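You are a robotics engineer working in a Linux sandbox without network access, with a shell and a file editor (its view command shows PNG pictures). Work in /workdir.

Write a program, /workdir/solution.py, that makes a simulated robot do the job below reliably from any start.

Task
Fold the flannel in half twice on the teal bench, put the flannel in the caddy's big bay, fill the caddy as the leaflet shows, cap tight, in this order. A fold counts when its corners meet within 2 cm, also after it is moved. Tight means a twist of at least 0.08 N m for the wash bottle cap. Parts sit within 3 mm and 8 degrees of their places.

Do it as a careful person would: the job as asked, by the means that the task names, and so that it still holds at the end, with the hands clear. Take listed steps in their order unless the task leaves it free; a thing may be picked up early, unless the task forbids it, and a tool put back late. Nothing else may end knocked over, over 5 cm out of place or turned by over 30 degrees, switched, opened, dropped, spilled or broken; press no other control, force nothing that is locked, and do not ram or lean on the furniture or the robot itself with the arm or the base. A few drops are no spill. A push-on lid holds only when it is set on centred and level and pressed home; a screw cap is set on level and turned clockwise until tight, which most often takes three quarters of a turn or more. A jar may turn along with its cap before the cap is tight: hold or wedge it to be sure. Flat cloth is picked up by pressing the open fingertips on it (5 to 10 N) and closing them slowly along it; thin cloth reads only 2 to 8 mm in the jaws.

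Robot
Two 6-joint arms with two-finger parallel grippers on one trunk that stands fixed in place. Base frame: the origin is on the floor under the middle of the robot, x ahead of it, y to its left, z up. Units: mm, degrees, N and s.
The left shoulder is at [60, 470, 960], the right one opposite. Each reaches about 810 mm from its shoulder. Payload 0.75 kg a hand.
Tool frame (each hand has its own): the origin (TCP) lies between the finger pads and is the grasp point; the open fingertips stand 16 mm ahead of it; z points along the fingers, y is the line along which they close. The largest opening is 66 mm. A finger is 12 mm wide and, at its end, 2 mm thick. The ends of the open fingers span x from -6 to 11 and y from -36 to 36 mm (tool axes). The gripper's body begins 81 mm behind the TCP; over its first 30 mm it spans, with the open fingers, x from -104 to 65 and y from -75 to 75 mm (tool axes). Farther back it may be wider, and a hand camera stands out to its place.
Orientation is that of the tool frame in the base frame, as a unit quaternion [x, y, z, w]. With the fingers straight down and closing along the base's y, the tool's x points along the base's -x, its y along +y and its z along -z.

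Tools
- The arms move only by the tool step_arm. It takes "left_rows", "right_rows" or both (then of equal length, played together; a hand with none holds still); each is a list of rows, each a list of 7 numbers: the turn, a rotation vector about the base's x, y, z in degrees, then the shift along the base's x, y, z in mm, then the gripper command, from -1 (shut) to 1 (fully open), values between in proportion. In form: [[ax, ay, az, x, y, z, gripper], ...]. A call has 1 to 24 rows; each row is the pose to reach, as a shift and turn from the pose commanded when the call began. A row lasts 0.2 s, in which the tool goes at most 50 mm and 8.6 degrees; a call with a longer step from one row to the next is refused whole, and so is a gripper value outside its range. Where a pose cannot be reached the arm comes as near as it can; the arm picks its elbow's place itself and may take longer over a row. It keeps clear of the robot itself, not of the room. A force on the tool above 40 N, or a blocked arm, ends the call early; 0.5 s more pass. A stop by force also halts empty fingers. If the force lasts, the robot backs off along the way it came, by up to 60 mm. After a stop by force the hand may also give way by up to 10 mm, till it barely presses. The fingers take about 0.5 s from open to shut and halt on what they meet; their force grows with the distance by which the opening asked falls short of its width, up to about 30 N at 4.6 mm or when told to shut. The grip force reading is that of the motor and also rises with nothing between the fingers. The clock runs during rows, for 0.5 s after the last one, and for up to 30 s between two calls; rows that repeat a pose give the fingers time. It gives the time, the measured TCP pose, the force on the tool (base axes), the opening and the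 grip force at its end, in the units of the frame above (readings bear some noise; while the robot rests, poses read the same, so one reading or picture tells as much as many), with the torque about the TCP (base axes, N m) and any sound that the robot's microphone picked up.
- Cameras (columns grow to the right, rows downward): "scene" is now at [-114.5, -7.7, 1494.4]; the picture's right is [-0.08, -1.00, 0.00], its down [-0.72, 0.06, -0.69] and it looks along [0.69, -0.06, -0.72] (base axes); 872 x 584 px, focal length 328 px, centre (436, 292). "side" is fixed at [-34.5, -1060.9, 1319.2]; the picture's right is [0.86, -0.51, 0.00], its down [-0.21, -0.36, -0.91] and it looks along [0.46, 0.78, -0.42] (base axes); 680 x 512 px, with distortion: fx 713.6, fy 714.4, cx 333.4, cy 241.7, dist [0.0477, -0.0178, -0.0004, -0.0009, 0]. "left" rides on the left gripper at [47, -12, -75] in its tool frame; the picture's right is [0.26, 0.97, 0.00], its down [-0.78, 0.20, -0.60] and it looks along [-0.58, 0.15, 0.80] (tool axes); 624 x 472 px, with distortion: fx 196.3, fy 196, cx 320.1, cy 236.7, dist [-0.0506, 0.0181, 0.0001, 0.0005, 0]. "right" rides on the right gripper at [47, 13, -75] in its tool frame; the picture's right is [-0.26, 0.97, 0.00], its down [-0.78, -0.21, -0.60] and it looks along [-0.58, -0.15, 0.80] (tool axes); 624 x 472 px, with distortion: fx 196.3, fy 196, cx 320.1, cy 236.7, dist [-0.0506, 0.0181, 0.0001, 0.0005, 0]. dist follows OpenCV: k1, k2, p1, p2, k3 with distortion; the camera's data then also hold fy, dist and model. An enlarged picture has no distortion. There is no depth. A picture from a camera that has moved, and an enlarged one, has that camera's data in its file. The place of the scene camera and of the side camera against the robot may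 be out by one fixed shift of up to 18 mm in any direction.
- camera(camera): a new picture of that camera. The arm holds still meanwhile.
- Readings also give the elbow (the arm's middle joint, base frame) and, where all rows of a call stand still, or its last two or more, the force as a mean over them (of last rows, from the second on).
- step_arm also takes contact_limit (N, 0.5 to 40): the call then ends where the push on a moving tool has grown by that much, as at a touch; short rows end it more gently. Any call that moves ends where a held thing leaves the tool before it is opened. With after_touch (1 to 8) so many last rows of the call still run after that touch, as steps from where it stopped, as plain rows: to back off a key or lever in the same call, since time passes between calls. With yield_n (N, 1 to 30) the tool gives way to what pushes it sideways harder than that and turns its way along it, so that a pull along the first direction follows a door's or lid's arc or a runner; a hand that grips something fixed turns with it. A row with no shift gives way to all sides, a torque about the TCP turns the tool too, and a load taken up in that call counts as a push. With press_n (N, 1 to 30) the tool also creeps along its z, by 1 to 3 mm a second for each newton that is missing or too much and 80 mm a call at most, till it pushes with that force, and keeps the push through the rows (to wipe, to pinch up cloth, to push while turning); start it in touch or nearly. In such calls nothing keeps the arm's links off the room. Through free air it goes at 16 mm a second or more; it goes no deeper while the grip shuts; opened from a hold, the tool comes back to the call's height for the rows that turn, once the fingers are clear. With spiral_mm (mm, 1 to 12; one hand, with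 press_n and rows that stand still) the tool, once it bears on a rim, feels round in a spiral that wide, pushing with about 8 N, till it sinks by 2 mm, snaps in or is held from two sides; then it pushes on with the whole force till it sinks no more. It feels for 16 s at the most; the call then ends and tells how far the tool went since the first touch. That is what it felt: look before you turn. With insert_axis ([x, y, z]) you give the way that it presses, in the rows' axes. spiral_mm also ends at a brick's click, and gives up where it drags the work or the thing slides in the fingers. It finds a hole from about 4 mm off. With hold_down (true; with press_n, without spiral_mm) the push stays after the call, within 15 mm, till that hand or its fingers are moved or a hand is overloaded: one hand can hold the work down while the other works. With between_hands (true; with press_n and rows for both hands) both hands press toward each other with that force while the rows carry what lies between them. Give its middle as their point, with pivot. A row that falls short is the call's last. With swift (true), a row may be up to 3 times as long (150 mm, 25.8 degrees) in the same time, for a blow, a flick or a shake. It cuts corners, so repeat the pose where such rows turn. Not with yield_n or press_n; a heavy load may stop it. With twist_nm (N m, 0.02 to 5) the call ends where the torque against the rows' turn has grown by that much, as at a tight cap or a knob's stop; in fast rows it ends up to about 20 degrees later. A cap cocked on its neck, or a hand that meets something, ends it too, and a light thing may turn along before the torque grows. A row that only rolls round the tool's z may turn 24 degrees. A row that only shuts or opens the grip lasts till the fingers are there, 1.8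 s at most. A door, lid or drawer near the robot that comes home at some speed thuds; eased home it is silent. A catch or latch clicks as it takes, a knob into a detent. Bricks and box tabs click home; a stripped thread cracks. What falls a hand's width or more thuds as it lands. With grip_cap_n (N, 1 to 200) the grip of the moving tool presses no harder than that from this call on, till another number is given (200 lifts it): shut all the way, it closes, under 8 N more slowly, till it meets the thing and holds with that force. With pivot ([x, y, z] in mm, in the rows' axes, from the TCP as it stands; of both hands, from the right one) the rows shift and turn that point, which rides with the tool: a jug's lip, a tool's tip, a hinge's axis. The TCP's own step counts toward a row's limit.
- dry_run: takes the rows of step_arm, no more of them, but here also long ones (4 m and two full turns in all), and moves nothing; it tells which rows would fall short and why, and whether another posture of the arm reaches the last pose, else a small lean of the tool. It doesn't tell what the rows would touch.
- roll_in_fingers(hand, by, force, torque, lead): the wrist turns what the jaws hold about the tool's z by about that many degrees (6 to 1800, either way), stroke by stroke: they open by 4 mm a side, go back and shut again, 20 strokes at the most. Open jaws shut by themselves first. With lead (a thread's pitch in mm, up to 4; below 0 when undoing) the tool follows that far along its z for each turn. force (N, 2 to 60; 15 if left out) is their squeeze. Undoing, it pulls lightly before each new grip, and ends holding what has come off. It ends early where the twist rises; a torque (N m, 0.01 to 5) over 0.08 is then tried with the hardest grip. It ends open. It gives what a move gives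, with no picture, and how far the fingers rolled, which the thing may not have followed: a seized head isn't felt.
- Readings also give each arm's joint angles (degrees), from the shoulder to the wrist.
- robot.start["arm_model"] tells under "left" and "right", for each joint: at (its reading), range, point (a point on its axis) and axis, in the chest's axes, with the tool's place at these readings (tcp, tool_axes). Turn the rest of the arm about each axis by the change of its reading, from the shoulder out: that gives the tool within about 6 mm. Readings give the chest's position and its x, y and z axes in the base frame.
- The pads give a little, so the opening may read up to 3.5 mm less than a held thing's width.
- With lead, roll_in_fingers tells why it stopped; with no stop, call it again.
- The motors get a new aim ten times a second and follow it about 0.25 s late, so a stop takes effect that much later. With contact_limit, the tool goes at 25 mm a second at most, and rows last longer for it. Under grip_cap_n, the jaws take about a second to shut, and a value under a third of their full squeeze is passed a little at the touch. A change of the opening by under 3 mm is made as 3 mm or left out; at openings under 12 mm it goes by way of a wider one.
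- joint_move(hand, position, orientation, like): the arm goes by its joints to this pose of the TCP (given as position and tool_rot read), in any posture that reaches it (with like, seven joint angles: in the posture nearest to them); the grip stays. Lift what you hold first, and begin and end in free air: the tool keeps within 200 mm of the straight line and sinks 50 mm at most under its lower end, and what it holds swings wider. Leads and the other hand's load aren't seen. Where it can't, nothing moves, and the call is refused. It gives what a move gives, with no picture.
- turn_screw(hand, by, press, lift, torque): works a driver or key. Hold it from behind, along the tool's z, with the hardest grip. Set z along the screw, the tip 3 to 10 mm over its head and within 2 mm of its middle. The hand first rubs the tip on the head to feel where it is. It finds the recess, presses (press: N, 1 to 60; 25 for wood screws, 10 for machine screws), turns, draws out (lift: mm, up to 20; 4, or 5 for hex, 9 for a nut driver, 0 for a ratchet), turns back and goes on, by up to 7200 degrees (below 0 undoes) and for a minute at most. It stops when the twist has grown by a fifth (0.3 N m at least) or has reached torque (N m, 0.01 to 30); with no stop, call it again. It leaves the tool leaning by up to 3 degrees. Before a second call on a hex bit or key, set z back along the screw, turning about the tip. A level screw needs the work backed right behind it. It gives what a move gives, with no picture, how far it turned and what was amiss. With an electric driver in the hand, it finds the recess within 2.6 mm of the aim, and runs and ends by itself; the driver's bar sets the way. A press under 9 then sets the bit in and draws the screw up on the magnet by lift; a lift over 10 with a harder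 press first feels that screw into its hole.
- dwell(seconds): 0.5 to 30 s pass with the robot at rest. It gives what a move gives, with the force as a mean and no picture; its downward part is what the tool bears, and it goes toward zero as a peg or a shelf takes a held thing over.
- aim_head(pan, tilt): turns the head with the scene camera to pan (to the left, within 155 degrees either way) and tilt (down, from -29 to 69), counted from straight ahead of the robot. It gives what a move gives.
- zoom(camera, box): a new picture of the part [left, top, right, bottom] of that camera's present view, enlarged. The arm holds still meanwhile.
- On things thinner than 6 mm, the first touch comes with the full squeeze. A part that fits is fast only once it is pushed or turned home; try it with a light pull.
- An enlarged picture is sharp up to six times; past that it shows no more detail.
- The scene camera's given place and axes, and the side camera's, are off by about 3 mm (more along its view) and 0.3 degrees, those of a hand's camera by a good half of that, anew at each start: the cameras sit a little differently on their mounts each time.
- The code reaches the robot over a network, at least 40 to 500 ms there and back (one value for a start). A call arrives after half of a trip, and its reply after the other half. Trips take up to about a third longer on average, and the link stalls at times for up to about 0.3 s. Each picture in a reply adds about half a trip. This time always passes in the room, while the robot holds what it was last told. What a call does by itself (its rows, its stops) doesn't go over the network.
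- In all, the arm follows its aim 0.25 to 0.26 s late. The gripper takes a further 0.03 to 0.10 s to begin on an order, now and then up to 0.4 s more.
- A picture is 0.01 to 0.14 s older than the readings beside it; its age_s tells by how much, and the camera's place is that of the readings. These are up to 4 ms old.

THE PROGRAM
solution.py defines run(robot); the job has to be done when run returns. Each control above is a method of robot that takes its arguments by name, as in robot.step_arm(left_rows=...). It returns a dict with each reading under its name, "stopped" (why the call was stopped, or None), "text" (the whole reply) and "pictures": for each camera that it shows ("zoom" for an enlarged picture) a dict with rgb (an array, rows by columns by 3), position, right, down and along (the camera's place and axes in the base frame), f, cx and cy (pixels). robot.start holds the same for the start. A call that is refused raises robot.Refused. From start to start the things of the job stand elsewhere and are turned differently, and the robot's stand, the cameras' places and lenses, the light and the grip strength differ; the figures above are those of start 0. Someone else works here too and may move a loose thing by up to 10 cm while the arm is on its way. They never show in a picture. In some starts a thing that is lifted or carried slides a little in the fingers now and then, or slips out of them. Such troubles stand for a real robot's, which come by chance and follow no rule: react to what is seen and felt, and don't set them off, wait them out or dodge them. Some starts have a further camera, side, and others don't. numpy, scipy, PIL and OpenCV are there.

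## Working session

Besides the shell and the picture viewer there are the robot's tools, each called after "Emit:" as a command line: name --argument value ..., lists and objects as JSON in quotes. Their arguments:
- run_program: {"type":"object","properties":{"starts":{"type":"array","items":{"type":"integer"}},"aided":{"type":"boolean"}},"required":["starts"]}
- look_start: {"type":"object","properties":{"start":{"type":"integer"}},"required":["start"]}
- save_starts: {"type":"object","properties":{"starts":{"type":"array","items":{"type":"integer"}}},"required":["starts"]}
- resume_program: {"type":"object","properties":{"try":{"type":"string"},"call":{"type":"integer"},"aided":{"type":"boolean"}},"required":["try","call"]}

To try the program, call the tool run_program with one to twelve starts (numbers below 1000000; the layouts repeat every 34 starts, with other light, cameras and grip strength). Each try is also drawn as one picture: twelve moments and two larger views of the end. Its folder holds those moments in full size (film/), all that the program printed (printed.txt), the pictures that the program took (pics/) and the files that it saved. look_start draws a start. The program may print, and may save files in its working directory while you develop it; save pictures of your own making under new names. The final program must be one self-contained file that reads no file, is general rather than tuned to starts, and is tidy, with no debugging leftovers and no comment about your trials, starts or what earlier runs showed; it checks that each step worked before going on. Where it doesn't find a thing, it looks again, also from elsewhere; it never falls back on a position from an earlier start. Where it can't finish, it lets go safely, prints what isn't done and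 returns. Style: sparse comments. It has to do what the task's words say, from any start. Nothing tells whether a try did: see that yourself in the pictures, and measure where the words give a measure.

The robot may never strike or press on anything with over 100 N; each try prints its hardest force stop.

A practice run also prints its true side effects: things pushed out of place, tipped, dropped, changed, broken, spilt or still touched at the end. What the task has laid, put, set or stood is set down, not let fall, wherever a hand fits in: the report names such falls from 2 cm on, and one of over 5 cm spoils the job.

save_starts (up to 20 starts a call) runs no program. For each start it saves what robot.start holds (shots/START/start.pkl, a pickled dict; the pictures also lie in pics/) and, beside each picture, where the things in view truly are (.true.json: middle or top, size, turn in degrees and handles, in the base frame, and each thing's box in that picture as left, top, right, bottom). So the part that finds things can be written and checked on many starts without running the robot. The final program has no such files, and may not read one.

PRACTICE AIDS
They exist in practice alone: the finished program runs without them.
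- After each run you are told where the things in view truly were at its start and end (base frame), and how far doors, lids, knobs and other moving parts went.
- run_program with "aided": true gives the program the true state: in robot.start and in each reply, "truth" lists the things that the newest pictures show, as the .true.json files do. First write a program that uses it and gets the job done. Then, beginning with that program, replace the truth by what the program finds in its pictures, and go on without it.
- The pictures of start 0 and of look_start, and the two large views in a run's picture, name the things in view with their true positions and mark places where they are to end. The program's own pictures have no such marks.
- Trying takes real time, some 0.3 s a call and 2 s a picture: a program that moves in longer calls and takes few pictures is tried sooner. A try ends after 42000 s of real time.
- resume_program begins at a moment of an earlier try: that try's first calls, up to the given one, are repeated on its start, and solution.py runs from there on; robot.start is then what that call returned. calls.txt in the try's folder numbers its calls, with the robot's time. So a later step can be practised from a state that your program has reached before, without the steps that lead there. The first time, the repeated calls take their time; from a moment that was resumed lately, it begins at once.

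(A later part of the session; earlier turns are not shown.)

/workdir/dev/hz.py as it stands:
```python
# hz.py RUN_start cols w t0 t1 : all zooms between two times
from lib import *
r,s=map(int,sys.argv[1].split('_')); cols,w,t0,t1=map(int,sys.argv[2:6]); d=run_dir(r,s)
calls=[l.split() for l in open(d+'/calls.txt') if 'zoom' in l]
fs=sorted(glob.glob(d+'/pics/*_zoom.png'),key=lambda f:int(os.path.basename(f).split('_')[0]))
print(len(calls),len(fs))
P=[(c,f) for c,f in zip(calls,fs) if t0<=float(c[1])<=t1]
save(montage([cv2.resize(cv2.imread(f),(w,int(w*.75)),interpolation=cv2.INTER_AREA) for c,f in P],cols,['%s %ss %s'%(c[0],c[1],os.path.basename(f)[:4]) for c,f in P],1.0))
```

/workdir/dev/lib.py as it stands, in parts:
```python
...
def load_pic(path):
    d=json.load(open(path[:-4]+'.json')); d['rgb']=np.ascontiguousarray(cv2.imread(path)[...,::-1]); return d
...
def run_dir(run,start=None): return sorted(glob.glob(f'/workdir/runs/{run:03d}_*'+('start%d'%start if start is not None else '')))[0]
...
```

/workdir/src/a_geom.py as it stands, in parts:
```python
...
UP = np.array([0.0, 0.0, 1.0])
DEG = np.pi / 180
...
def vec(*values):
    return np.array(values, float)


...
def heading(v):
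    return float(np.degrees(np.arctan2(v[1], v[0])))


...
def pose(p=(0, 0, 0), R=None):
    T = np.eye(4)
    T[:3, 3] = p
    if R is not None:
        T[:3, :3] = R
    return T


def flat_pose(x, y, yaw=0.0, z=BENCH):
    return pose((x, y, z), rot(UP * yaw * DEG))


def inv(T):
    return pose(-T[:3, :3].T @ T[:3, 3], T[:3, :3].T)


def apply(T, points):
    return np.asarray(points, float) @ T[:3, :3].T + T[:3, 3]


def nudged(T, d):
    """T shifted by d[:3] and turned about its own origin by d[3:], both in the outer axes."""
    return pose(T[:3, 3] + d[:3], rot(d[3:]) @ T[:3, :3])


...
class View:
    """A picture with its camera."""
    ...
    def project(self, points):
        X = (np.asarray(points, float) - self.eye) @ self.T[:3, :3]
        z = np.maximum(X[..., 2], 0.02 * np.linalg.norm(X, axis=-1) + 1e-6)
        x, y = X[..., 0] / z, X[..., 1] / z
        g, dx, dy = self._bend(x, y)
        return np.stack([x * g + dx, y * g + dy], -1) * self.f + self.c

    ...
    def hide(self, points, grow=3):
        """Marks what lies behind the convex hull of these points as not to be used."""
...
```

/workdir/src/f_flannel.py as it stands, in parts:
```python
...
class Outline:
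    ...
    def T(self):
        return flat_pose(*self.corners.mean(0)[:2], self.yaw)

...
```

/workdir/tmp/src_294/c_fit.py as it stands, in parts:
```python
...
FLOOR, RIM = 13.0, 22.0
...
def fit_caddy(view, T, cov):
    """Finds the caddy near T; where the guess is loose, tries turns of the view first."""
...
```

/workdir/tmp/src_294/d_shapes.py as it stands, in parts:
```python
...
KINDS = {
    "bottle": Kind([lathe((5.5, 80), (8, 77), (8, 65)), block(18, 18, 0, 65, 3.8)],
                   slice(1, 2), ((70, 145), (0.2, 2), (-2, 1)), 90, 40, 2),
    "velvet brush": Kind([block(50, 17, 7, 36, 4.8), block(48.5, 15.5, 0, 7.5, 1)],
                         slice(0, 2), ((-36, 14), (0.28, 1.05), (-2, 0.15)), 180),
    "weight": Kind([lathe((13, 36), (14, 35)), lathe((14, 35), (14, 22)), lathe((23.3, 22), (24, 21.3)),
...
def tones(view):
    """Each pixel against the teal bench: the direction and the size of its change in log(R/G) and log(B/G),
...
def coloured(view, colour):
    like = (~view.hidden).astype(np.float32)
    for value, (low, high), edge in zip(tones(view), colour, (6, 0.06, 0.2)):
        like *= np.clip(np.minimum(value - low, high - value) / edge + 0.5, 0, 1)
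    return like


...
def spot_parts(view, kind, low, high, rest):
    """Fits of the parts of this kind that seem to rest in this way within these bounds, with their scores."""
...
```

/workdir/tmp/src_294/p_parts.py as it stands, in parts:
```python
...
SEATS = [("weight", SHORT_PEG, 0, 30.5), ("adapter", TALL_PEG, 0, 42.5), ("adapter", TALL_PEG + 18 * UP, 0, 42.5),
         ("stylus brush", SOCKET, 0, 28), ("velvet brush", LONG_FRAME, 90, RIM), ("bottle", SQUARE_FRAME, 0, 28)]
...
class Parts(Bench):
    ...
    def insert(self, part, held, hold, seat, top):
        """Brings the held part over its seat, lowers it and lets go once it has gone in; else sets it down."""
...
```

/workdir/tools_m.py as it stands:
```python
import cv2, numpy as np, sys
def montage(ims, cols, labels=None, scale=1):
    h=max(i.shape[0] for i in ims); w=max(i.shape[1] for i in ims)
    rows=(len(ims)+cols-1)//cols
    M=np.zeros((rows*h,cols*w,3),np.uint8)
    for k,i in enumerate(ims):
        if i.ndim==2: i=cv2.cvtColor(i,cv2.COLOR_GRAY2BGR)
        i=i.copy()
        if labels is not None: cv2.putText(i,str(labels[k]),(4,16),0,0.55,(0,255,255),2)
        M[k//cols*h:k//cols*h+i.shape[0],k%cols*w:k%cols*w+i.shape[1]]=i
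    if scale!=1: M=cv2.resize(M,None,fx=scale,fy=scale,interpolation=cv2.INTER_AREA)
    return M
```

View /workdir/tmp/a.png

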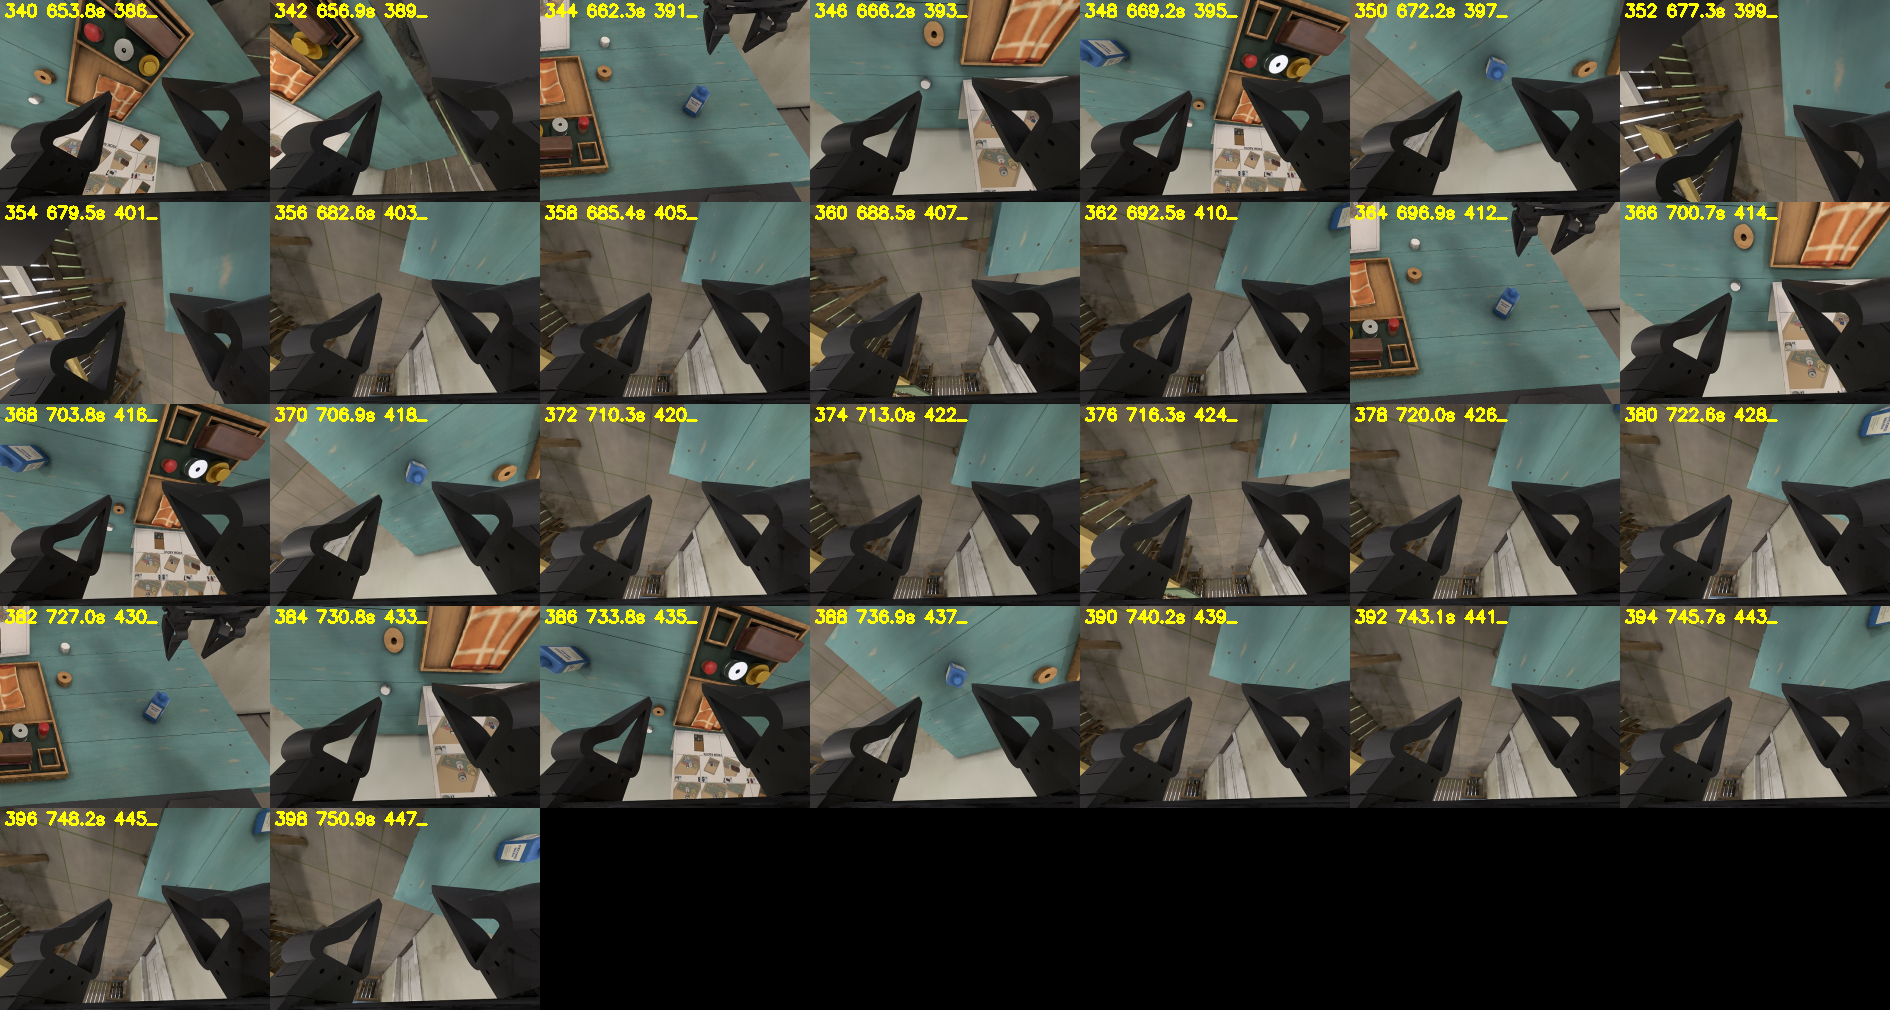

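```bash
cd /workdir && sed -n 1,186p src/p_parts.py | grep -v '#dev'; sed -n 400,416p src/p_parts.py | grep -v '#dev'; grep -n "^def \|^class " src/c_fit.py src/d_shapes.py | cut -d: -f3 | tr '\n' ' '
```

```text
# ---------------------------------------------------------------- the parts

PAD = vec(3.5, 0, 11)
# The ways to hold each kind: height of the pads, width, whether it is round there, squeeze, and a cost.
HOLDS = {
    "weight": [(29, 28, True, 30, 0)],
    "adapter": [(9.5, 38, True, 20, 0)],
    "stylus brush": [(27.5, 24.6, True, 15, 0)],
    "velvet brush": [(22, 34, False, 20, 0)],
    "bottle": [(48, 36, False, 15, 0), (72, 16, True, 20, 35)],
    "cap": [(9.5, 27, True, 12, 0)],
}
# Other holds for those that have come to rest the wrong way up.
RIGHTING = {"weight": [(15.5, 48, True, 30, 0)], "velvet brush": [(28, 36, False, 20, 0)]}
# The leaflet's steps: part, its place and turn in the caddy, and the height of what it has to pass over.
SEATS = [("weight", SHORT_PEG, 0, 30.5), ("adapter", TALL_PEG, 0, 42.5), ("adapter", TALL_PEG + 18 * UP, 0, 42.5),
         ("stylus brush", SOCKET, 0, 28), ("velvet brush", LONG_FRAME, 90, RIM), ("bottle", SQUARE_FRAME, 0, 28)]
CAP_ON, CAP_TRAVEL = 73.0, 6.0


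class Part:
    def __init__(self, name):
        self.name, self.T, self.seat, self.upset, self.keel = name, None, None, False, 0

    @property
    def kind(self):
        return KINDS[self.name]

    @property
    def holds(self):
        wrong_way_up = self.keel or self.T[2, 2] < -0.7
        return RIGHTING[self.name] if wrong_way_up and self.name in RIGHTING else HOLDS[self.name]


def grips(kind, T, hold):
    """The tool poses that give this hold of a part at T, each with a cost.
    A part that has fallen over is best taken aslant, so that the hand can right it."""
    height, _, is_round = hold[:3]
    if lies(T):
        foot = heading(-T[:3, 2])
        poses = [(abs(lean - 50) / 3, side, hand_pose(apply(T, UP * (height + 1.5)) + UP * abs(side) / 8, foot + turn, lean, foot))
                 for turn in (0, 180) for lean in (50, 43, 20, 0, -20, -40) for side in (0, -12, 12, -24, 24)]
    elif not stands(T):
        poses = [(53 - lean, 0, hand_pose(apply(T, UP * (height - 2.5)), facing, lean))
                 for facing in range(0, 360, 15) for lean in (53, 45)]
    else:
        poses = [(abs(lean) / 2, side, T @ hand_pose((0, 0, height + abs(lean) / 20), facing, lean))
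                 for facing in range(0, 360, 15 if is_round else kind.turn)
                 for lean in (0, 8, 16, 23, 30, 36, 42, 48, -8, -16)
                 for side in ((0,) if is_round else (0, -10, 10, -20, 20, -30, 30))]
    return [(cost + 2 * abs(side) + 40 * bool(side), P @ pose(R=rot((side * DEG, 0, 0))) @ pose(-PAD)) for cost, side, P in poses]


def crowding(free):
    return np.inf if free < 2.5 else max(0, 12 - free) ** 2 / 3


class Parts(Bench):
    """Finds the loose parts and moves them with the right hand."""

    def __init__(self, robot):
        super().__init__(robot)
        self.parts = [Part(name) for name in KINDS for _ in range(2 if name == "adapter" else 1)]
        self.load = None

    def known(self, but=None):
        for part in self.parts:
            if part.seat is not None:
                part.T = self.caddy @ part.seat
        return [part for part in self.parts if part.T is not None and part is not but]

    @property
    def trunk(self):
        return Solid(flat_pose(self.right.error[6] - 115, 0), 300, 700, -100, 95)

    def solids(self, but=None):
        room = [self.trunk, Solid(self.leaflet @ pose((87, 0, 0)), 90, 214, 0, 310)]
        return room + caddy_solids(self.caddy) + [s for part in self.known(but) for s in part_solids(part.kind, part.T)]

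    # Finding

    def take_stock(self, view, low, high):
        """Brings the places of the loose parts up to date from a view of the bench within these bounds."""
        view = copy.copy(view)
        view.hide(apply(self.caddy, box_corners((-165, -103, 0), (165, 103, RIM))), 1)
        view.hide(apply(self.leaflet, PAGE * (1, 0.98, 1)), 0)
        for part in self.known():
            if part.seat is not None:
                view.hide(apply(part.T, part.kind.points), 2)
        for name, kind in KINDS.items():
            loose = [part for part in self.parts if part.name == name and part.seat is None]
            rests = kind.rests if any(part.upset for part in loose) else kind.rests[:len(loose) > 0]
            hits = [hit for rest in rests for hit in spot_parts(view, kind, low, high, rest)]
            for score, fit in sorted(hits, key=lambda hit: -hit[0] - 1.5 * hit[1].share):
                moves = [25 if part.T is None else norm((part.T - fit.T)[:2, 3]) for part in loose]
                if loose and min(moves) < 115 and view.sees(view.project(apply(fit.T, kind.middle)), 0):
                    part = loose.pop(np.argmin(moves))
                    part.T = shifted(fit.T, UP * (BENCH - apply(fit.T, kind.points)[:, 2].min()))
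                    view.hide(apply(fit.T, kind.points), 2)

    def outlooks(self, near=None):
        """Views of the bench, with their bounds: from the hand about a place, from the head, then from all over."""
        arm = self.right
        low, high = self.area + vec(-220, -520, 0), self.area + vec(330, -40, 0)
        spots = [low + (high - low) * vec(a, b, 0) for a, b in ((0.6, 0.75), (0.25, 0.75), (0.25, 0.3), (0.7, 0.3))]
        for spot in ([] if near is None else [near]) + [None] + spots + [self.caddy[:3, 3]]:
            if spot is None:
                self.park(arm)
                yield self.scene(box_corners(low, high + 40 * UP)), low, high
                continue
            way, far = arm.bearing(spot), norm((spot - arm.shoulder)[:2])
            p = arm.shoulder + toward(way) * np.clip(far + 55, 260, 570)
            self.travel(hand_pose(vec(*p[:2], BENCH + 160), way, np.clip((far - 480) / 6, 0, 40)), width=OPEN)
            yield arm.look(np.r_[ring(150, 0), ring(110, 70)] + vec(*spot[:2], BENCH)), spot - 150, spot + 150

    def search(self, wanted, near=None):
        """Looks about until these parts are found. Returns whether they are."""
        for k, (view, low, high) in enumerate(self.outlooks(near)):
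            for part in wanted:
                part.upset |= part.T is None and (k > 1 or near is not None)
            self.take_stock(view, low, high)
            if all(part.T is not None for part in wanted):
                return True
        return False

    def closely(self, part, doubt, view=None):
        """The pose of a part that is about where it is thought to be, as the hand sees it; else None."""
        view = view or self.right.look(widened(apply(part.T, part.kind.box), 18 + doubt))
        for other in self.known(part):
            if norm(apply(other.T, other.kind.middle) - view.eye) < norm(apply(part.T, part.kind.middle) - view.eye):
                view.hide(apply(other.T, other.kind.points))
        guesses = part.kind.either_way(part.T) if part.upset and doubt > 2 else [part.T]
        hits = [(*locate(view, part.kind, T, standing_doubt(part.kind, T, doubt, 2, 1.5 * doubt)), T) for T in guesses]
        evidence = [fit.count * (fit.share - 0.55) - max(abs((fit.T - T)[2, 3]) - 7, 0) ** 2 for fit, _, T in hits]
        if part.name == "weight":
            evidence = np.add(evidence, [30 * bore_in_foot(view, fit.T) for fit, *_ in hits])
        reverse = cap_reversed(view, hits[0][0].T) if part.name == "cap" else evidence[-1] > evidence[0] + 4
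        fit, score, guess = hits[-1 if reverse else 0]
        part.keel = velvet_side(view, fit.T) if part.name == "velvet brush" else 0
        enough = np.interp(score, (0.05, 0.1, 0.35, 0.4, 0.7, 0.9), (1.1, 0.8, 0.6, 0.5, 0.5, 0.38))
        return as_level_as(fit.T, guess) if fit.share > enough else None

    def in_hand(self, part, view, held):
        """The pose of the held part in the tool frame, or None if it is not seen there."""
        guess = view.tool @ held
        axes = lever(guess[:3, 3] - apply(view.tool, PAD)) @ np.kron(np.eye(2), view.tool[:3, :3])
        for doubt in ((1, 0.4, 1.5, 0.8, 1.2, 0.8), (4, 0.6, 4, 2, 8, 3)):
            fit, score = locate(view, part.kind, guess, axes @ np.diag(doubt * vec(1, 1, 1, DEG, DEG, DEG)))
            if fit.share > 0.58 and fit.count > 30:
                return inv(view.tool) @ fit.T
        return None

    def caddy_in(self, view):
        """The caddy's pose as this view from the hand shows it."""
        for part in self.known():
            view.hide(apply(part.T, part.kind.points), 4)
        view.hide(apply(self.caddy, box_corners((-22, -93, 10), (155, 93, 24))))
        sigma = vec(2, 2, 2, 0.3 * DEG, 0.3 * DEG, 0.5 * DEG)
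        fit = fit_caddy(view, self.caddy, np.diag(sigma ** 2))
        if fit.share < 0.55 or fit.count < 60:
            return None
        self.caddy = flat_pose(*fit.T[:2, 3], heading(fit.T[:3, 0]))
        return fit.T

    # Planning

    def awkwardness(self, T):
        """A cost of this pose for the right arm; infinite if it is out of its range."""
        arm = self.right
        roll = abs(wrap(facing_of(T) - arm.bearing(T[:3, 3])))
        stretch, (bend, down) = arm.stretch(T), arm.bend(T)
        cramped = apply(T, BODY)[:, 2].min() < BENCH + 7 or self.trunk.distance(apply(T, (0, 0, -WRIST))) < 95
        if stretch > -3 or roll > 125 or bend > 115 or down < 0 or cramped:
            return np.inf
        return roll / 15 + max(0, stretch + 25) / 4 + max(0, 22 - bend)

    def grasps(self, part):
        """Ways to take a part, cheapest first: cost, tool pose in the part's frame, hold."""
        ways = []
            if part.seat is not None:
                rise = self.seated(part)
                if rise is not None and -6 < rise < 3.5:
                    return
                part.seat = None
        raise Trouble(f"the {name} could not be put in its place")

    # The cap

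    def about(self, cap, roll):
        middle = apply(cap.T, 8 * UP)
        return hand_pose(middle, self.right.bearing(middle) + roll) @ pose((-1.5, 0, -PAD[2]))

    def twist(self, cap, by, step):
        """Grips the cap from above and turns it clockwise. Returns whether it resisted."""
        arm, resisted = self.right, False
def profiles(image, pixels, normals, offsets, along=(-1, 0, 1)) def find_edges(image, pixels, normals, reach, least) def edge_normals(view, points, tangents) class Fit def fit_fingers(view, mount, width) def frame_walls(centre, a, b, wall, foot, top) def wall_edges(step=4.0) def first_hit(boxes, eye, rays) def caddy_edges(view, T, creases=True) def caddy_outline(view, T) def fit_caddy(view, T, cov) def spot_caddy(view) def lathe(*profile) def block(a, b, low, high, rounding) class Kind def stands(T) def lies(T) def as_level_as(T, guess) def standing_doubt(kind, T, shift, rise, turn) def tones(view) def coloured(view, colour) def closed(mask, radius) def likeness(view, kind, near) def outline_of(pieces, view, T, step=4.0) def seek(view, kind, like, T, root) def fit_part(view, kind, T, cov, guess=None) def locate(view, kind, guess, root) def cap_reversed(view, T) def bore_in_foot(view, T) def velvet_side(view, T) def falls_short(view, kind, T) def aslant(view, kind, T) def spot_parts(view, kind, low, high, rest) 
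```

```bash
cd /workdir && sed -n '/^class Kind/,$p' src/d_shapes.py | grep -v '#dev' | cut -c1-170; grep -n "RIM\b.*=\|LONG_FRAME" src/*.py | head -6; cd dev; python3 hz.py 295_1136 3 620 639 670
```

```text
class Kind:
    """pieces: convex, top first. skin: those that bear its colour. colour: the bounds of its hue, strength and
    brightness (see tones). turn: after how many degrees it looks the same, 0 if round. label: a gap in the colour.
    rests: on how many of its foot, side and head it may come to rest."""

    def __init__(self, pieces, skin, colour, turn=0, label=0, rests=1):
        self.pieces, self.skin, self.colour = pieces, np.concatenate(pieces[skin]), colour
        self.turn, self.label = turn, label
        self.points = np.concatenate(pieces)
        self.half, self.height = self.points[:, :2].max(0), self.points[:, 2].max()
        self.box = box_corners(np.r_[-self.half, 0], np.r_[self.half, self.height])
        self.middle = UP * (self.skin[:, 2].min() + self.skin[:, 2].max()) / 2
        self.on_side = pose(UP * self.half[1], rot((0, np.pi / 2, 0))) @ pose(-self.middle)
        self.rests = [np.eye(4), self.on_side, pose(UP * self.height, END_FOR_END)][:rests]

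    @property
    def bulk(self):
        return lattice(self.box[0], self.box[-1], 12)

    def either_way(self, T):
        """T, and T turned end for end if the part can rest so and its ends differ."""
        other = T @ pose(2 * self.middle, END_FOR_END)
        other[2, 3] += apply(T, self.points)[:, 2].min() - apply(other, self.points)[:, 2].min()
        return [T, other] if lies(T) and self.height > 20 or len(self.rests) > 2 else [T]


def stands(T):
    return T[2, 2] > 0.7


def lies(T):
    return abs(T[2, 2]) <= 0.7


def as_level_as(T, guess):
    return nudged(guess, gap(T, guess) * vec(1, 1, 1, 0, 0, 1))


def standing_doubt(kind, T, shift, rise, turn):
    """The root of the covariance of a part's pose that rests on something level."""
    turn = turn if kind.turn or lies(T) else 0.01
    return lever(-T[:3, :3] @ kind.middle) @ np.diag(vec(shift, shift, rise, 0.3 * DEG, 0.3 * DEG, turn * DEG))


KINDS = {
    "bottle": Kind([lathe((5.5, 80), (8, 77), (8, 65)), block(18, 18, 0, 65, 3.8)],
                   slice(1, 2), ((70, 145), (0.2, 2), (-2, 1)), 90, 40, 2),
    "velvet brush": Kind([block(50, 17, 7, 36, 4.8), block(48.5, 15.5, 0, 7.5, 1)],
                         slice(0, 2), ((-36, 14), (0.28, 1.05), (-2, 0.15)), 180),
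    "weight": Kind([lathe((13, 36), (14, 35)), lathe((14, 35), (14, 22)), lathe((23.3, 22), (24, 21.3)),
                    lathe((24, 21.3), (24, 0.7), (23.3, 0))], slice(0, 4), ((-105, -48), (0.4, 4), (-2, 1)), rests=3),
    "stylus brush": Kind([lathe((6.8, 40), (12.3, 35.7), (12.3, 19.8)), lathe((4.65, 19.8), (4.65, 3), (2.8, 0))],
                         slice(0, 1), ((-13, 16), (0.68, 4), (-2, 1)), rests=3),
    "stand": Kind([lathe((5.7, 17)), lathe((20, 17)), lathe((20, 17), (20, 0))],
                  slice(1, 3), ((-50, -24), (0.32, 1.1), (-1.5, 1)), label=14),
    "adapter": Kind([lathe((4.05, 17.7)), lathe((18.5, 18), (19, 17.5)), lathe((19, 17.5), (19, 0))],
                    slice(1, 2), ((-40, 40), (0.14, 0.4), (-0.35, 2)), rests=2),
    "cap": Kind([lathe((12.1, 18), (13.6, 15.3), (13.6, 0))],
                slice(0, 1), ((-40, 40), (0.13, 0.4), (-0.4, 2)), rests=3),
}
VELVET = (-6, 16), (0.76, 4), (-2, 1)


def tones(view):
    """Each pixel against the teal bench: the direction and the size of its change in log(R/G) and log(B/G),
    and its change in log(G)."""
    if not hasattr(view, "tones"):
        level = np.log(cv2.GaussianBlur(view.rgb.astype(np.float32), (0, 0), 0.7) + 12)
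        t = np.dstack([level[..., 0] - level[..., 1], level[..., 2] - level[..., 1], level[..., 1]])
        some, teal = t[::4, ::4].reshape(-1, 3), vec(-0.22, -0.07, 4.9)
        bench = some[(np.abs(some - teal) < (0.15, 0.12, 0.5)).all(1)]
        t -= (np.median(bench, 0) if len(bench) > len(some) / 12 else teal).astype(np.float32)
        view.tones = np.degrees(np.arctan2(t[..., 1], t[..., 0])), np.hypot(t[..., 0], t[..., 1]), t[..., 2]
    return view.tones


def coloured(view, colour):
    like = (~view.hidden).astype(np.float32)
    for value, (low, high), edge in zip(tones(view), colour, (6, 0.06, 0.2)):
        like *= np.clip(np.minimum(value - low, high - value) / edge + 0.5, 0, 1)
    return like


def closed(mask, radius):
    pad = int(radius) + 2
    grown = cv2.distanceTransform(np.pad(~mask, pad, constant_values=True).astype(np.uint8), cv2.DIST_L2, 5) <= radius
    return cv2.distanceTransform(grown.astype(np.uint8), cv2.DIST_L2, 5)[pad:-pad, pad:-pad] > radius


def likeness(view, kind, near):
    like = coloured(view, kind.colour)
    if kind.label:
        like = np.maximum(like, closed(cv2.blur(like, (3, 3)) > 0.5, kind.label / 2 * view.scale(near)) & ~view.hidden)
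    return like


def outline_of(pieces, view, T, step=4.0):
    """Points on the outlines of convex pieces, each of which hides those after it, with outward normals."""
    found, covered = [], np.zeros(view.hidden.shape, np.uint8)
    for piece in pieces:
        pixels = np.clip(view.project(apply(T, piece)), -3000, 3000)
        hull = cv2.convexHull(pixels.astype(np.float32), returnPoints=False).ravel()
        loop = np.r_[hull, hull[0]]
        sides = np.diff(pixels[loop], axis=0)
        run = np.r_[0, np.cumsum(np.linalg.norm(sides, axis=1) + 1e-9)]
        count = int(np.clip(run[-1] / step, 16, 400))
        at = np.arange(0.5, count) * run[-1] / count
        local = np.stack([np.interp(at, run, piece[loop, k]) for k in range(3)], 1)
        side = unit(sides[np.searchsorted(run, at) - 1])
        spots = view.project(apply(T, local))
        keep = view.sees(spots) & (view.pick(covered, spots) == 0)
        found.append((local[keep], spots[keep], np.c_[side[:, 1], -side[:, 0]][keep]))
        polygon = pixels[hull].round().astype(np.int32)
        cv2.fillConvexPoly(covered, polygon, 1)
        cv2.polylines(covered, [polygon], True, 1, 3)
    return [np.concatenate(column) for column in zip(*found)]


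def seek(view, kind, like, T, root):
    """Draws poses about T (root: the root of their covariance) until the outline parts the kind's colour from
    the rest. Returns how well it does so, from 0 to 1, and the pose."""
    rng, scale, score = np.random.default_rng(0), view.scale(T[:3, 3]), 0.0
    for shrink, band in ((1, 4.5), (0.5, 3.2), (0.25, 2.2), (0.1, 1.8)):
        local, _, normals = outline_of([kind.skin], view, T, 3 * scale)
        if len(local) < 8:
            return 0.0, T
        draws = rng.normal(size=(500, root.shape[1])) @ root.T * shrink
        draws[0] = 0
        arm = local @ T[:3, :3].T
        swing = np.cross(draws[:, None, 3:], arm)
        pixels = view.project(T[:3, 3] + arm + draws[:, None, :3] + swing + np.cross(draws[:, None, 3:], swing) / 2)
        steps = [normals * max(band * scale, 1.2) * share for share in (0.4, 1)]
        scores = sum((view.pick(like, pixels - d) - view.pick(like, pixels + d)) * view.sees(pixels + d, 0)
                     for d in steps).mean(1) / 2
        score, T = float(scores.max()), nudged(T, draws[scores.argmax()])
    inner = view.project(apply(T, np.concatenate([local + (local.mean(0) - local) * s for s in (0.2, 0.4, 0.6)])))
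    seen = view.sees(inner, 0)
    return score * min(1, 1.25 * view.pick(like, inner[seen]).sum() / max(seen.sum(), 1)), T


def fit_part(view, kind, T, cov, guess=None):
    scale = view.scale(T[:3, 3])
    image = 16 * np.sqrt(cv2.GaussianBlur(view.rgb.astype(np.float32), (0, 0), max(0.6, scale / 5)))

    def edges(view, T):
        nearest_first = kind.pieces if apply(inv(T), view.eye)[2] > kind.middle[2] else kind.pieces[::-1]
        return outline_of(nearest_first, view, T, max(2.0, scale))

    stages = [(edges, image, max(2.0, np.round(2 * reach * scale) / 2), 1.5) for reach in (1.8, 1.2, 0.8, 0.6)]
    return Fit(view, T, cov, stages, guess, near=max(0.8, 0.3 * scale))


def locate(view, kind, guess, root):
    """The best fit of a part about guess (root: the root of its covariance), and how much of its colour is there."""
    like = likeness(view, kind, guess[:3, 3])
    cov = root @ root.T
    fits = [fit_part(view, kind, guess, cov)]
    for width in (0.5, 1.0):
        if max(fit.share for fit in fits) < 0.8:
            fits.append(fit_part(view, kind, seek(view, kind, like, guess, root * width)[1], cov, guess))
    best = max(fits, key=lambda fit: fit.share + 0.04 * (fit is fits[0]))
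    return best, seek(view, kind, like, best.T, np.diag(vec(0.3, 0.3, 0.3, 0, 0, 0)))[0]


def cap_reversed(view, T):
    """Whether the end of the cap that faces the camera shows the bore where T has the top, or the top where it has the bore."""
    toward_eye = unit(apply(inv(T), view.eye) - 9 * UP)[2]
    rim, inner = (view.pick(tones(view)[2], view.project(apply(T, ring(radius, 18 * (toward_eye > 0))))) for radius in (10.5, 5.5))
    return abs(toward_eye) > 0.25 and (np.abs(inner - np.median(rim)).mean() > 0.22) == (toward_eye > 0)


def bore_in_foot(view, T):
    """For the weight at T: 1 if its foot shows the dark bore, -1 if it should and does not, 0 if it faces away."""
    face, bore = (view.pick(tones(view)[2], view.project(apply(T, ring(radius, 0)))) for radius in (10, 2))
    return np.sign(np.median(face) - np.percentile(bore, 25) - 0.3) * (unit(apply(inv(T), view.eye))[2] < -0.25)


def velvet_side(view, T):
    """On which side of the brush at T its velvet shows from above: 1 or -1 along its y, or 0 if it is beneath."""
    red, offsets = coloured(view, VELVET), np.arange(-17.0, 18, 2)
    strips = [view.pick(red, view.project(apply(T, lattice((-42, y, 33), (42, y, 33), 4)))).mean() for y in offsets]
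    return np.sign(offsets[np.argmax(strips)]) * (max(strips) > 0.5)


def falls_short(view, kind, T):
    """Whether the caddy's green lining shows where an end of a long part at T should be."""
    ends = [view.project(apply(T, lattice((-3, -9, 0), (3, 9, 0), 2) + vec(end * (kind.half[0] - 9), 0, kind.height))) for end in (-1, 1)]
    reds = [view.pick(redness(view), pixels[view.sees(pixels)]) for pixels in ends]
    return any(len(red) > 30 and np.median(red) < 0.1 for red in reds)


def aslant(view, kind, T):
    """Whether a long part that is to lie level at T is seen with an end or a side up."""
    fit = locate(view, kind, T, lever(-T[:3, :3] @ kind.middle) @ np.sqrt(spread(2, 3)))[0]
    return (apply(fit.T, kind.box) - apply(T, kind.box))[:, 2].max() > 5.5


def spot_parts(view, kind, low, high, rest):
    """Fits of the parts of this kind that seem to rest in this way within these bounds, with their scores."""
    like = likeness(view, kind, np.r_[np.add(low, high)[:2] / 2, BENCH])
    plan, lying = Plan(low, high, 3.0), lies(rest)
    flat, valid = plan.warp(view, BENCH + apply(rest, kind.middle)[2], cv2.GaussianBlur(like, (0, 0), 1.0))
    size = np.sqrt(apply(rest, kind.skin)[:, :2].max(0).prod()) / 3
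    blob = cv2.GaussianBlur(flat * valid, (0, 0), 0.7 * size) - 0.7 * cv2.GaussianBlur(flat * valid, (0, 0), 2 * size)
    peaks = np.argwhere((blob > 0.08) & (blob >= ndimage.maximum_filter(blob, 9)))
    found = []
    for cell in sorted(peaks, key=lambda cell: -blob[tuple(cell)])[:8 if stands(rest) else 3]:
        starts = [flat_pose(*plan.world(cell), yaw) @ rest for yaw in range(0, 360 if lying else kind.turn or 1, 30)]
        hits = [seek(view, kind, like, T, standing_doubt(kind, T, 7, 0, 12)) for T in starts]
        for score, T in sorted(hits, key=lambda hit: -hit[0])[:3 if lying else 1]:
            if score < 0.42 or not view.sees(view.project(apply(T, kind.middle)), 0):
                continue
            for T in kind.either_way(T) if lying else [T]:
                root = standing_doubt(kind, T, 3, 1, 8)
                fit = fit_part(view, kind, T, root @ root.T)
                fit.T = as_level_as(fit.T, T)
                found.append((score, fit))
    return [(score, fit) for score, fit in found if fit.share > 0.38 and fit.count > 18]
src/c_fit.py:99:FLOOR, RIM = 13.0, 22.0
src/c_fit.py:102:LONG_FRAME, SQUARE_FRAME = vec(-130, 36, FLOOR), vec(-127, -64, FLOOR)
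src/c_fit.py:113:                 + frame_walls(LONG_FRAME, 21.8, 54.8, 3.9, FLOOR, RIM - 0.05)
src/p_parts.py:17:         ("stylus brush", SOCKET, 0, 28), ("velvet brush", LONG_FRAME, 90, RIM), ("bottle", SQUARE_FRAME, 0, 28)]
76 76
```

View /workdir/tmp/a.png

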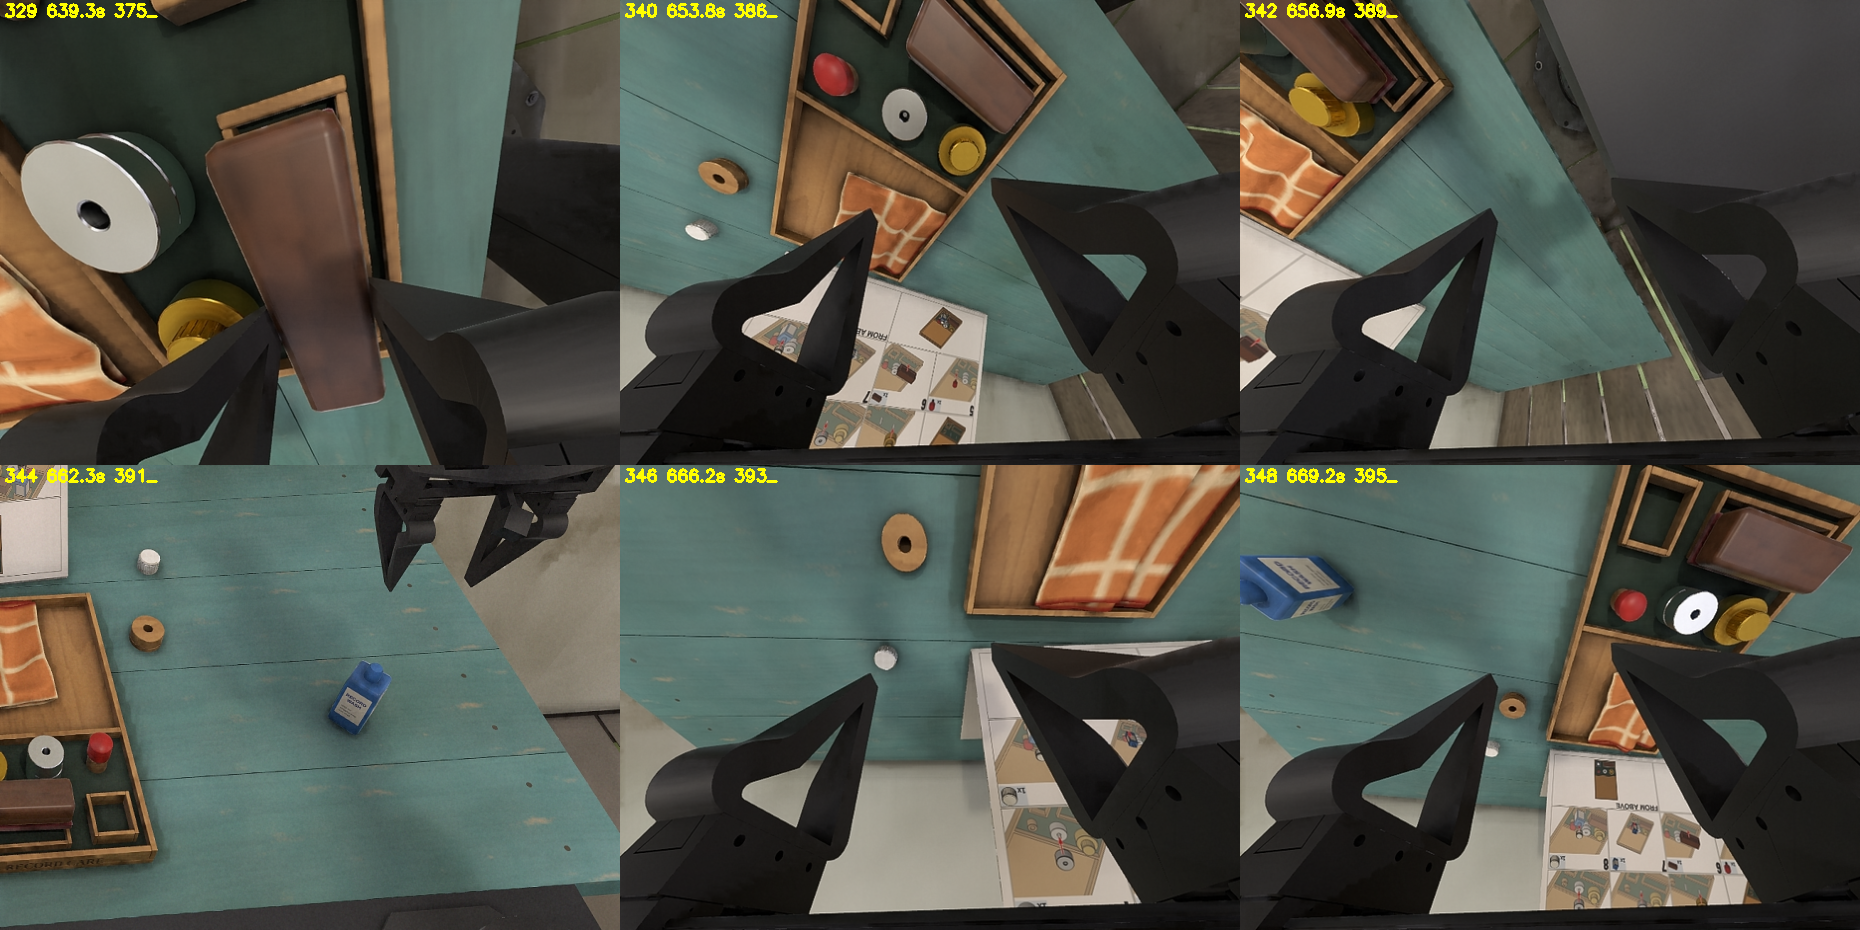

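```bash
cd /workdir/dev && sed -n 280,326p ../runs/295_start1136/calls.txt | awk '{printf "%s:%s:%s ", $1,$2,substr($4,1,4)}'; python3 hz.py 295_1136 4 470 585 640; cat > /tmp/m.py <<'E'
import sys; sys.path.insert(0,'/workdir/dev')
from lib import *
C=flat_pose(435.5,-170); kind=KINDS['velvet brush']; d=run_dir(295,1136)
for n in (386,395,416,435):
    v=View(load_pic(d+'/pics/%03d_zoom.png'%n))
    best=None
    rng=np.random.default_rng(0)
    # rough: seated red and yellow parts give the camera's turn
    def cen(k):
        m=ndimage.binary_opening(coloured(v,KINDS[k].colour)*(tones(v)[1]>1.05)>.5,iterations=3); L,c=ndimage.label(m); return np.array(ndimage.center_of_mass(L==np.bincount(L.ravel())[1:].argmax()+1))[::-1]
    from scipy.optimize import least_squares
    U=np.array([cen('weight'),cen('stylus brush')]); P=np.array([(367,-110,777),(373,-233,786.)]); T0=v.T.copy()
    def res(x):
        v.T=nudged(T0,x*vec(1,1,1,DEG,DEG,DEG)); return np.r_[(v.project(P)-U).ravel()/3,x/vec(8,8,8,4,4,4)]
    res(least_squares(res,np.zeros(6)).x)
    for _ in range(2):
        fit=fit_caddy(v,C,np.diag(vec(8,8,8,2*DEG,2*DEG,2*DEG)**2)); v.T=C@inv(fit.T)@v.T
    for name,p,_,_ in SEATS[:4]: v.hide(apply(C@pose(p),KINDS[name].points),2)
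    hits=spot_parts(v,kind,C[:3,3]-(185,125,0),C[:3,3]+(-20,125,0),pose(RIM*UP))
    print(n,'caddy %.2f'%fit.share,[(round(s,2),round(f.share,2),f.count,f.T[:3,3].round(),round(heading(f.T[:3,0]))) for s,f in hits])
E
python3 /tmp/m.py
```

```text
280:572.8:step 281:573.8:step 282:574.9:step 283:576.8:step 284:577.0:zoom 285:582.1:step 286:582.4:zoom 287:584.2:step 288:584.4:zoom 289:585.9:step 290:587.2:step 291:588.3:step 292:589.4:step 293:595.0:step 294:595.2:zoom 295:596.8:step 296:598.1:step 297:599.2:step 298:600.7:step 299:602.2:step 300:602.4:zoom 301:606.4:step 302:606.6:zoom 303:608.8:step 304:609.0:zoom 305:610.5:step 306:611.6:step 307:612.8:step 308:613.9:step 309:619.7:step 310:619.9:zoom 311:621.4:step 312:622.3:step 313:623.6:step 314:624.7:step 315:624.9:zoom 316:626.5:step 317:627.4:step 318:628.3:step 319:629.6:step 320:630.7:step 321:630.9:zoom 322:632.5:step 323:633.8:step 324:635.0:step 325:635.2:zoom 326:636.6:step 76 76
386 caddy 0.81 [(0.44, 0.49, 80, array([ 298., -131.,  762.]), 90)]
395 caddy 0.68 [(0.42, 0.53, 117, array([ 318., -146.,  762.]), 89)]
416 caddy 0.68 [(0.43, 0.66, 146, array([ 318., -142.,  762.]), 90)]
435 caddy 0.69 []
```

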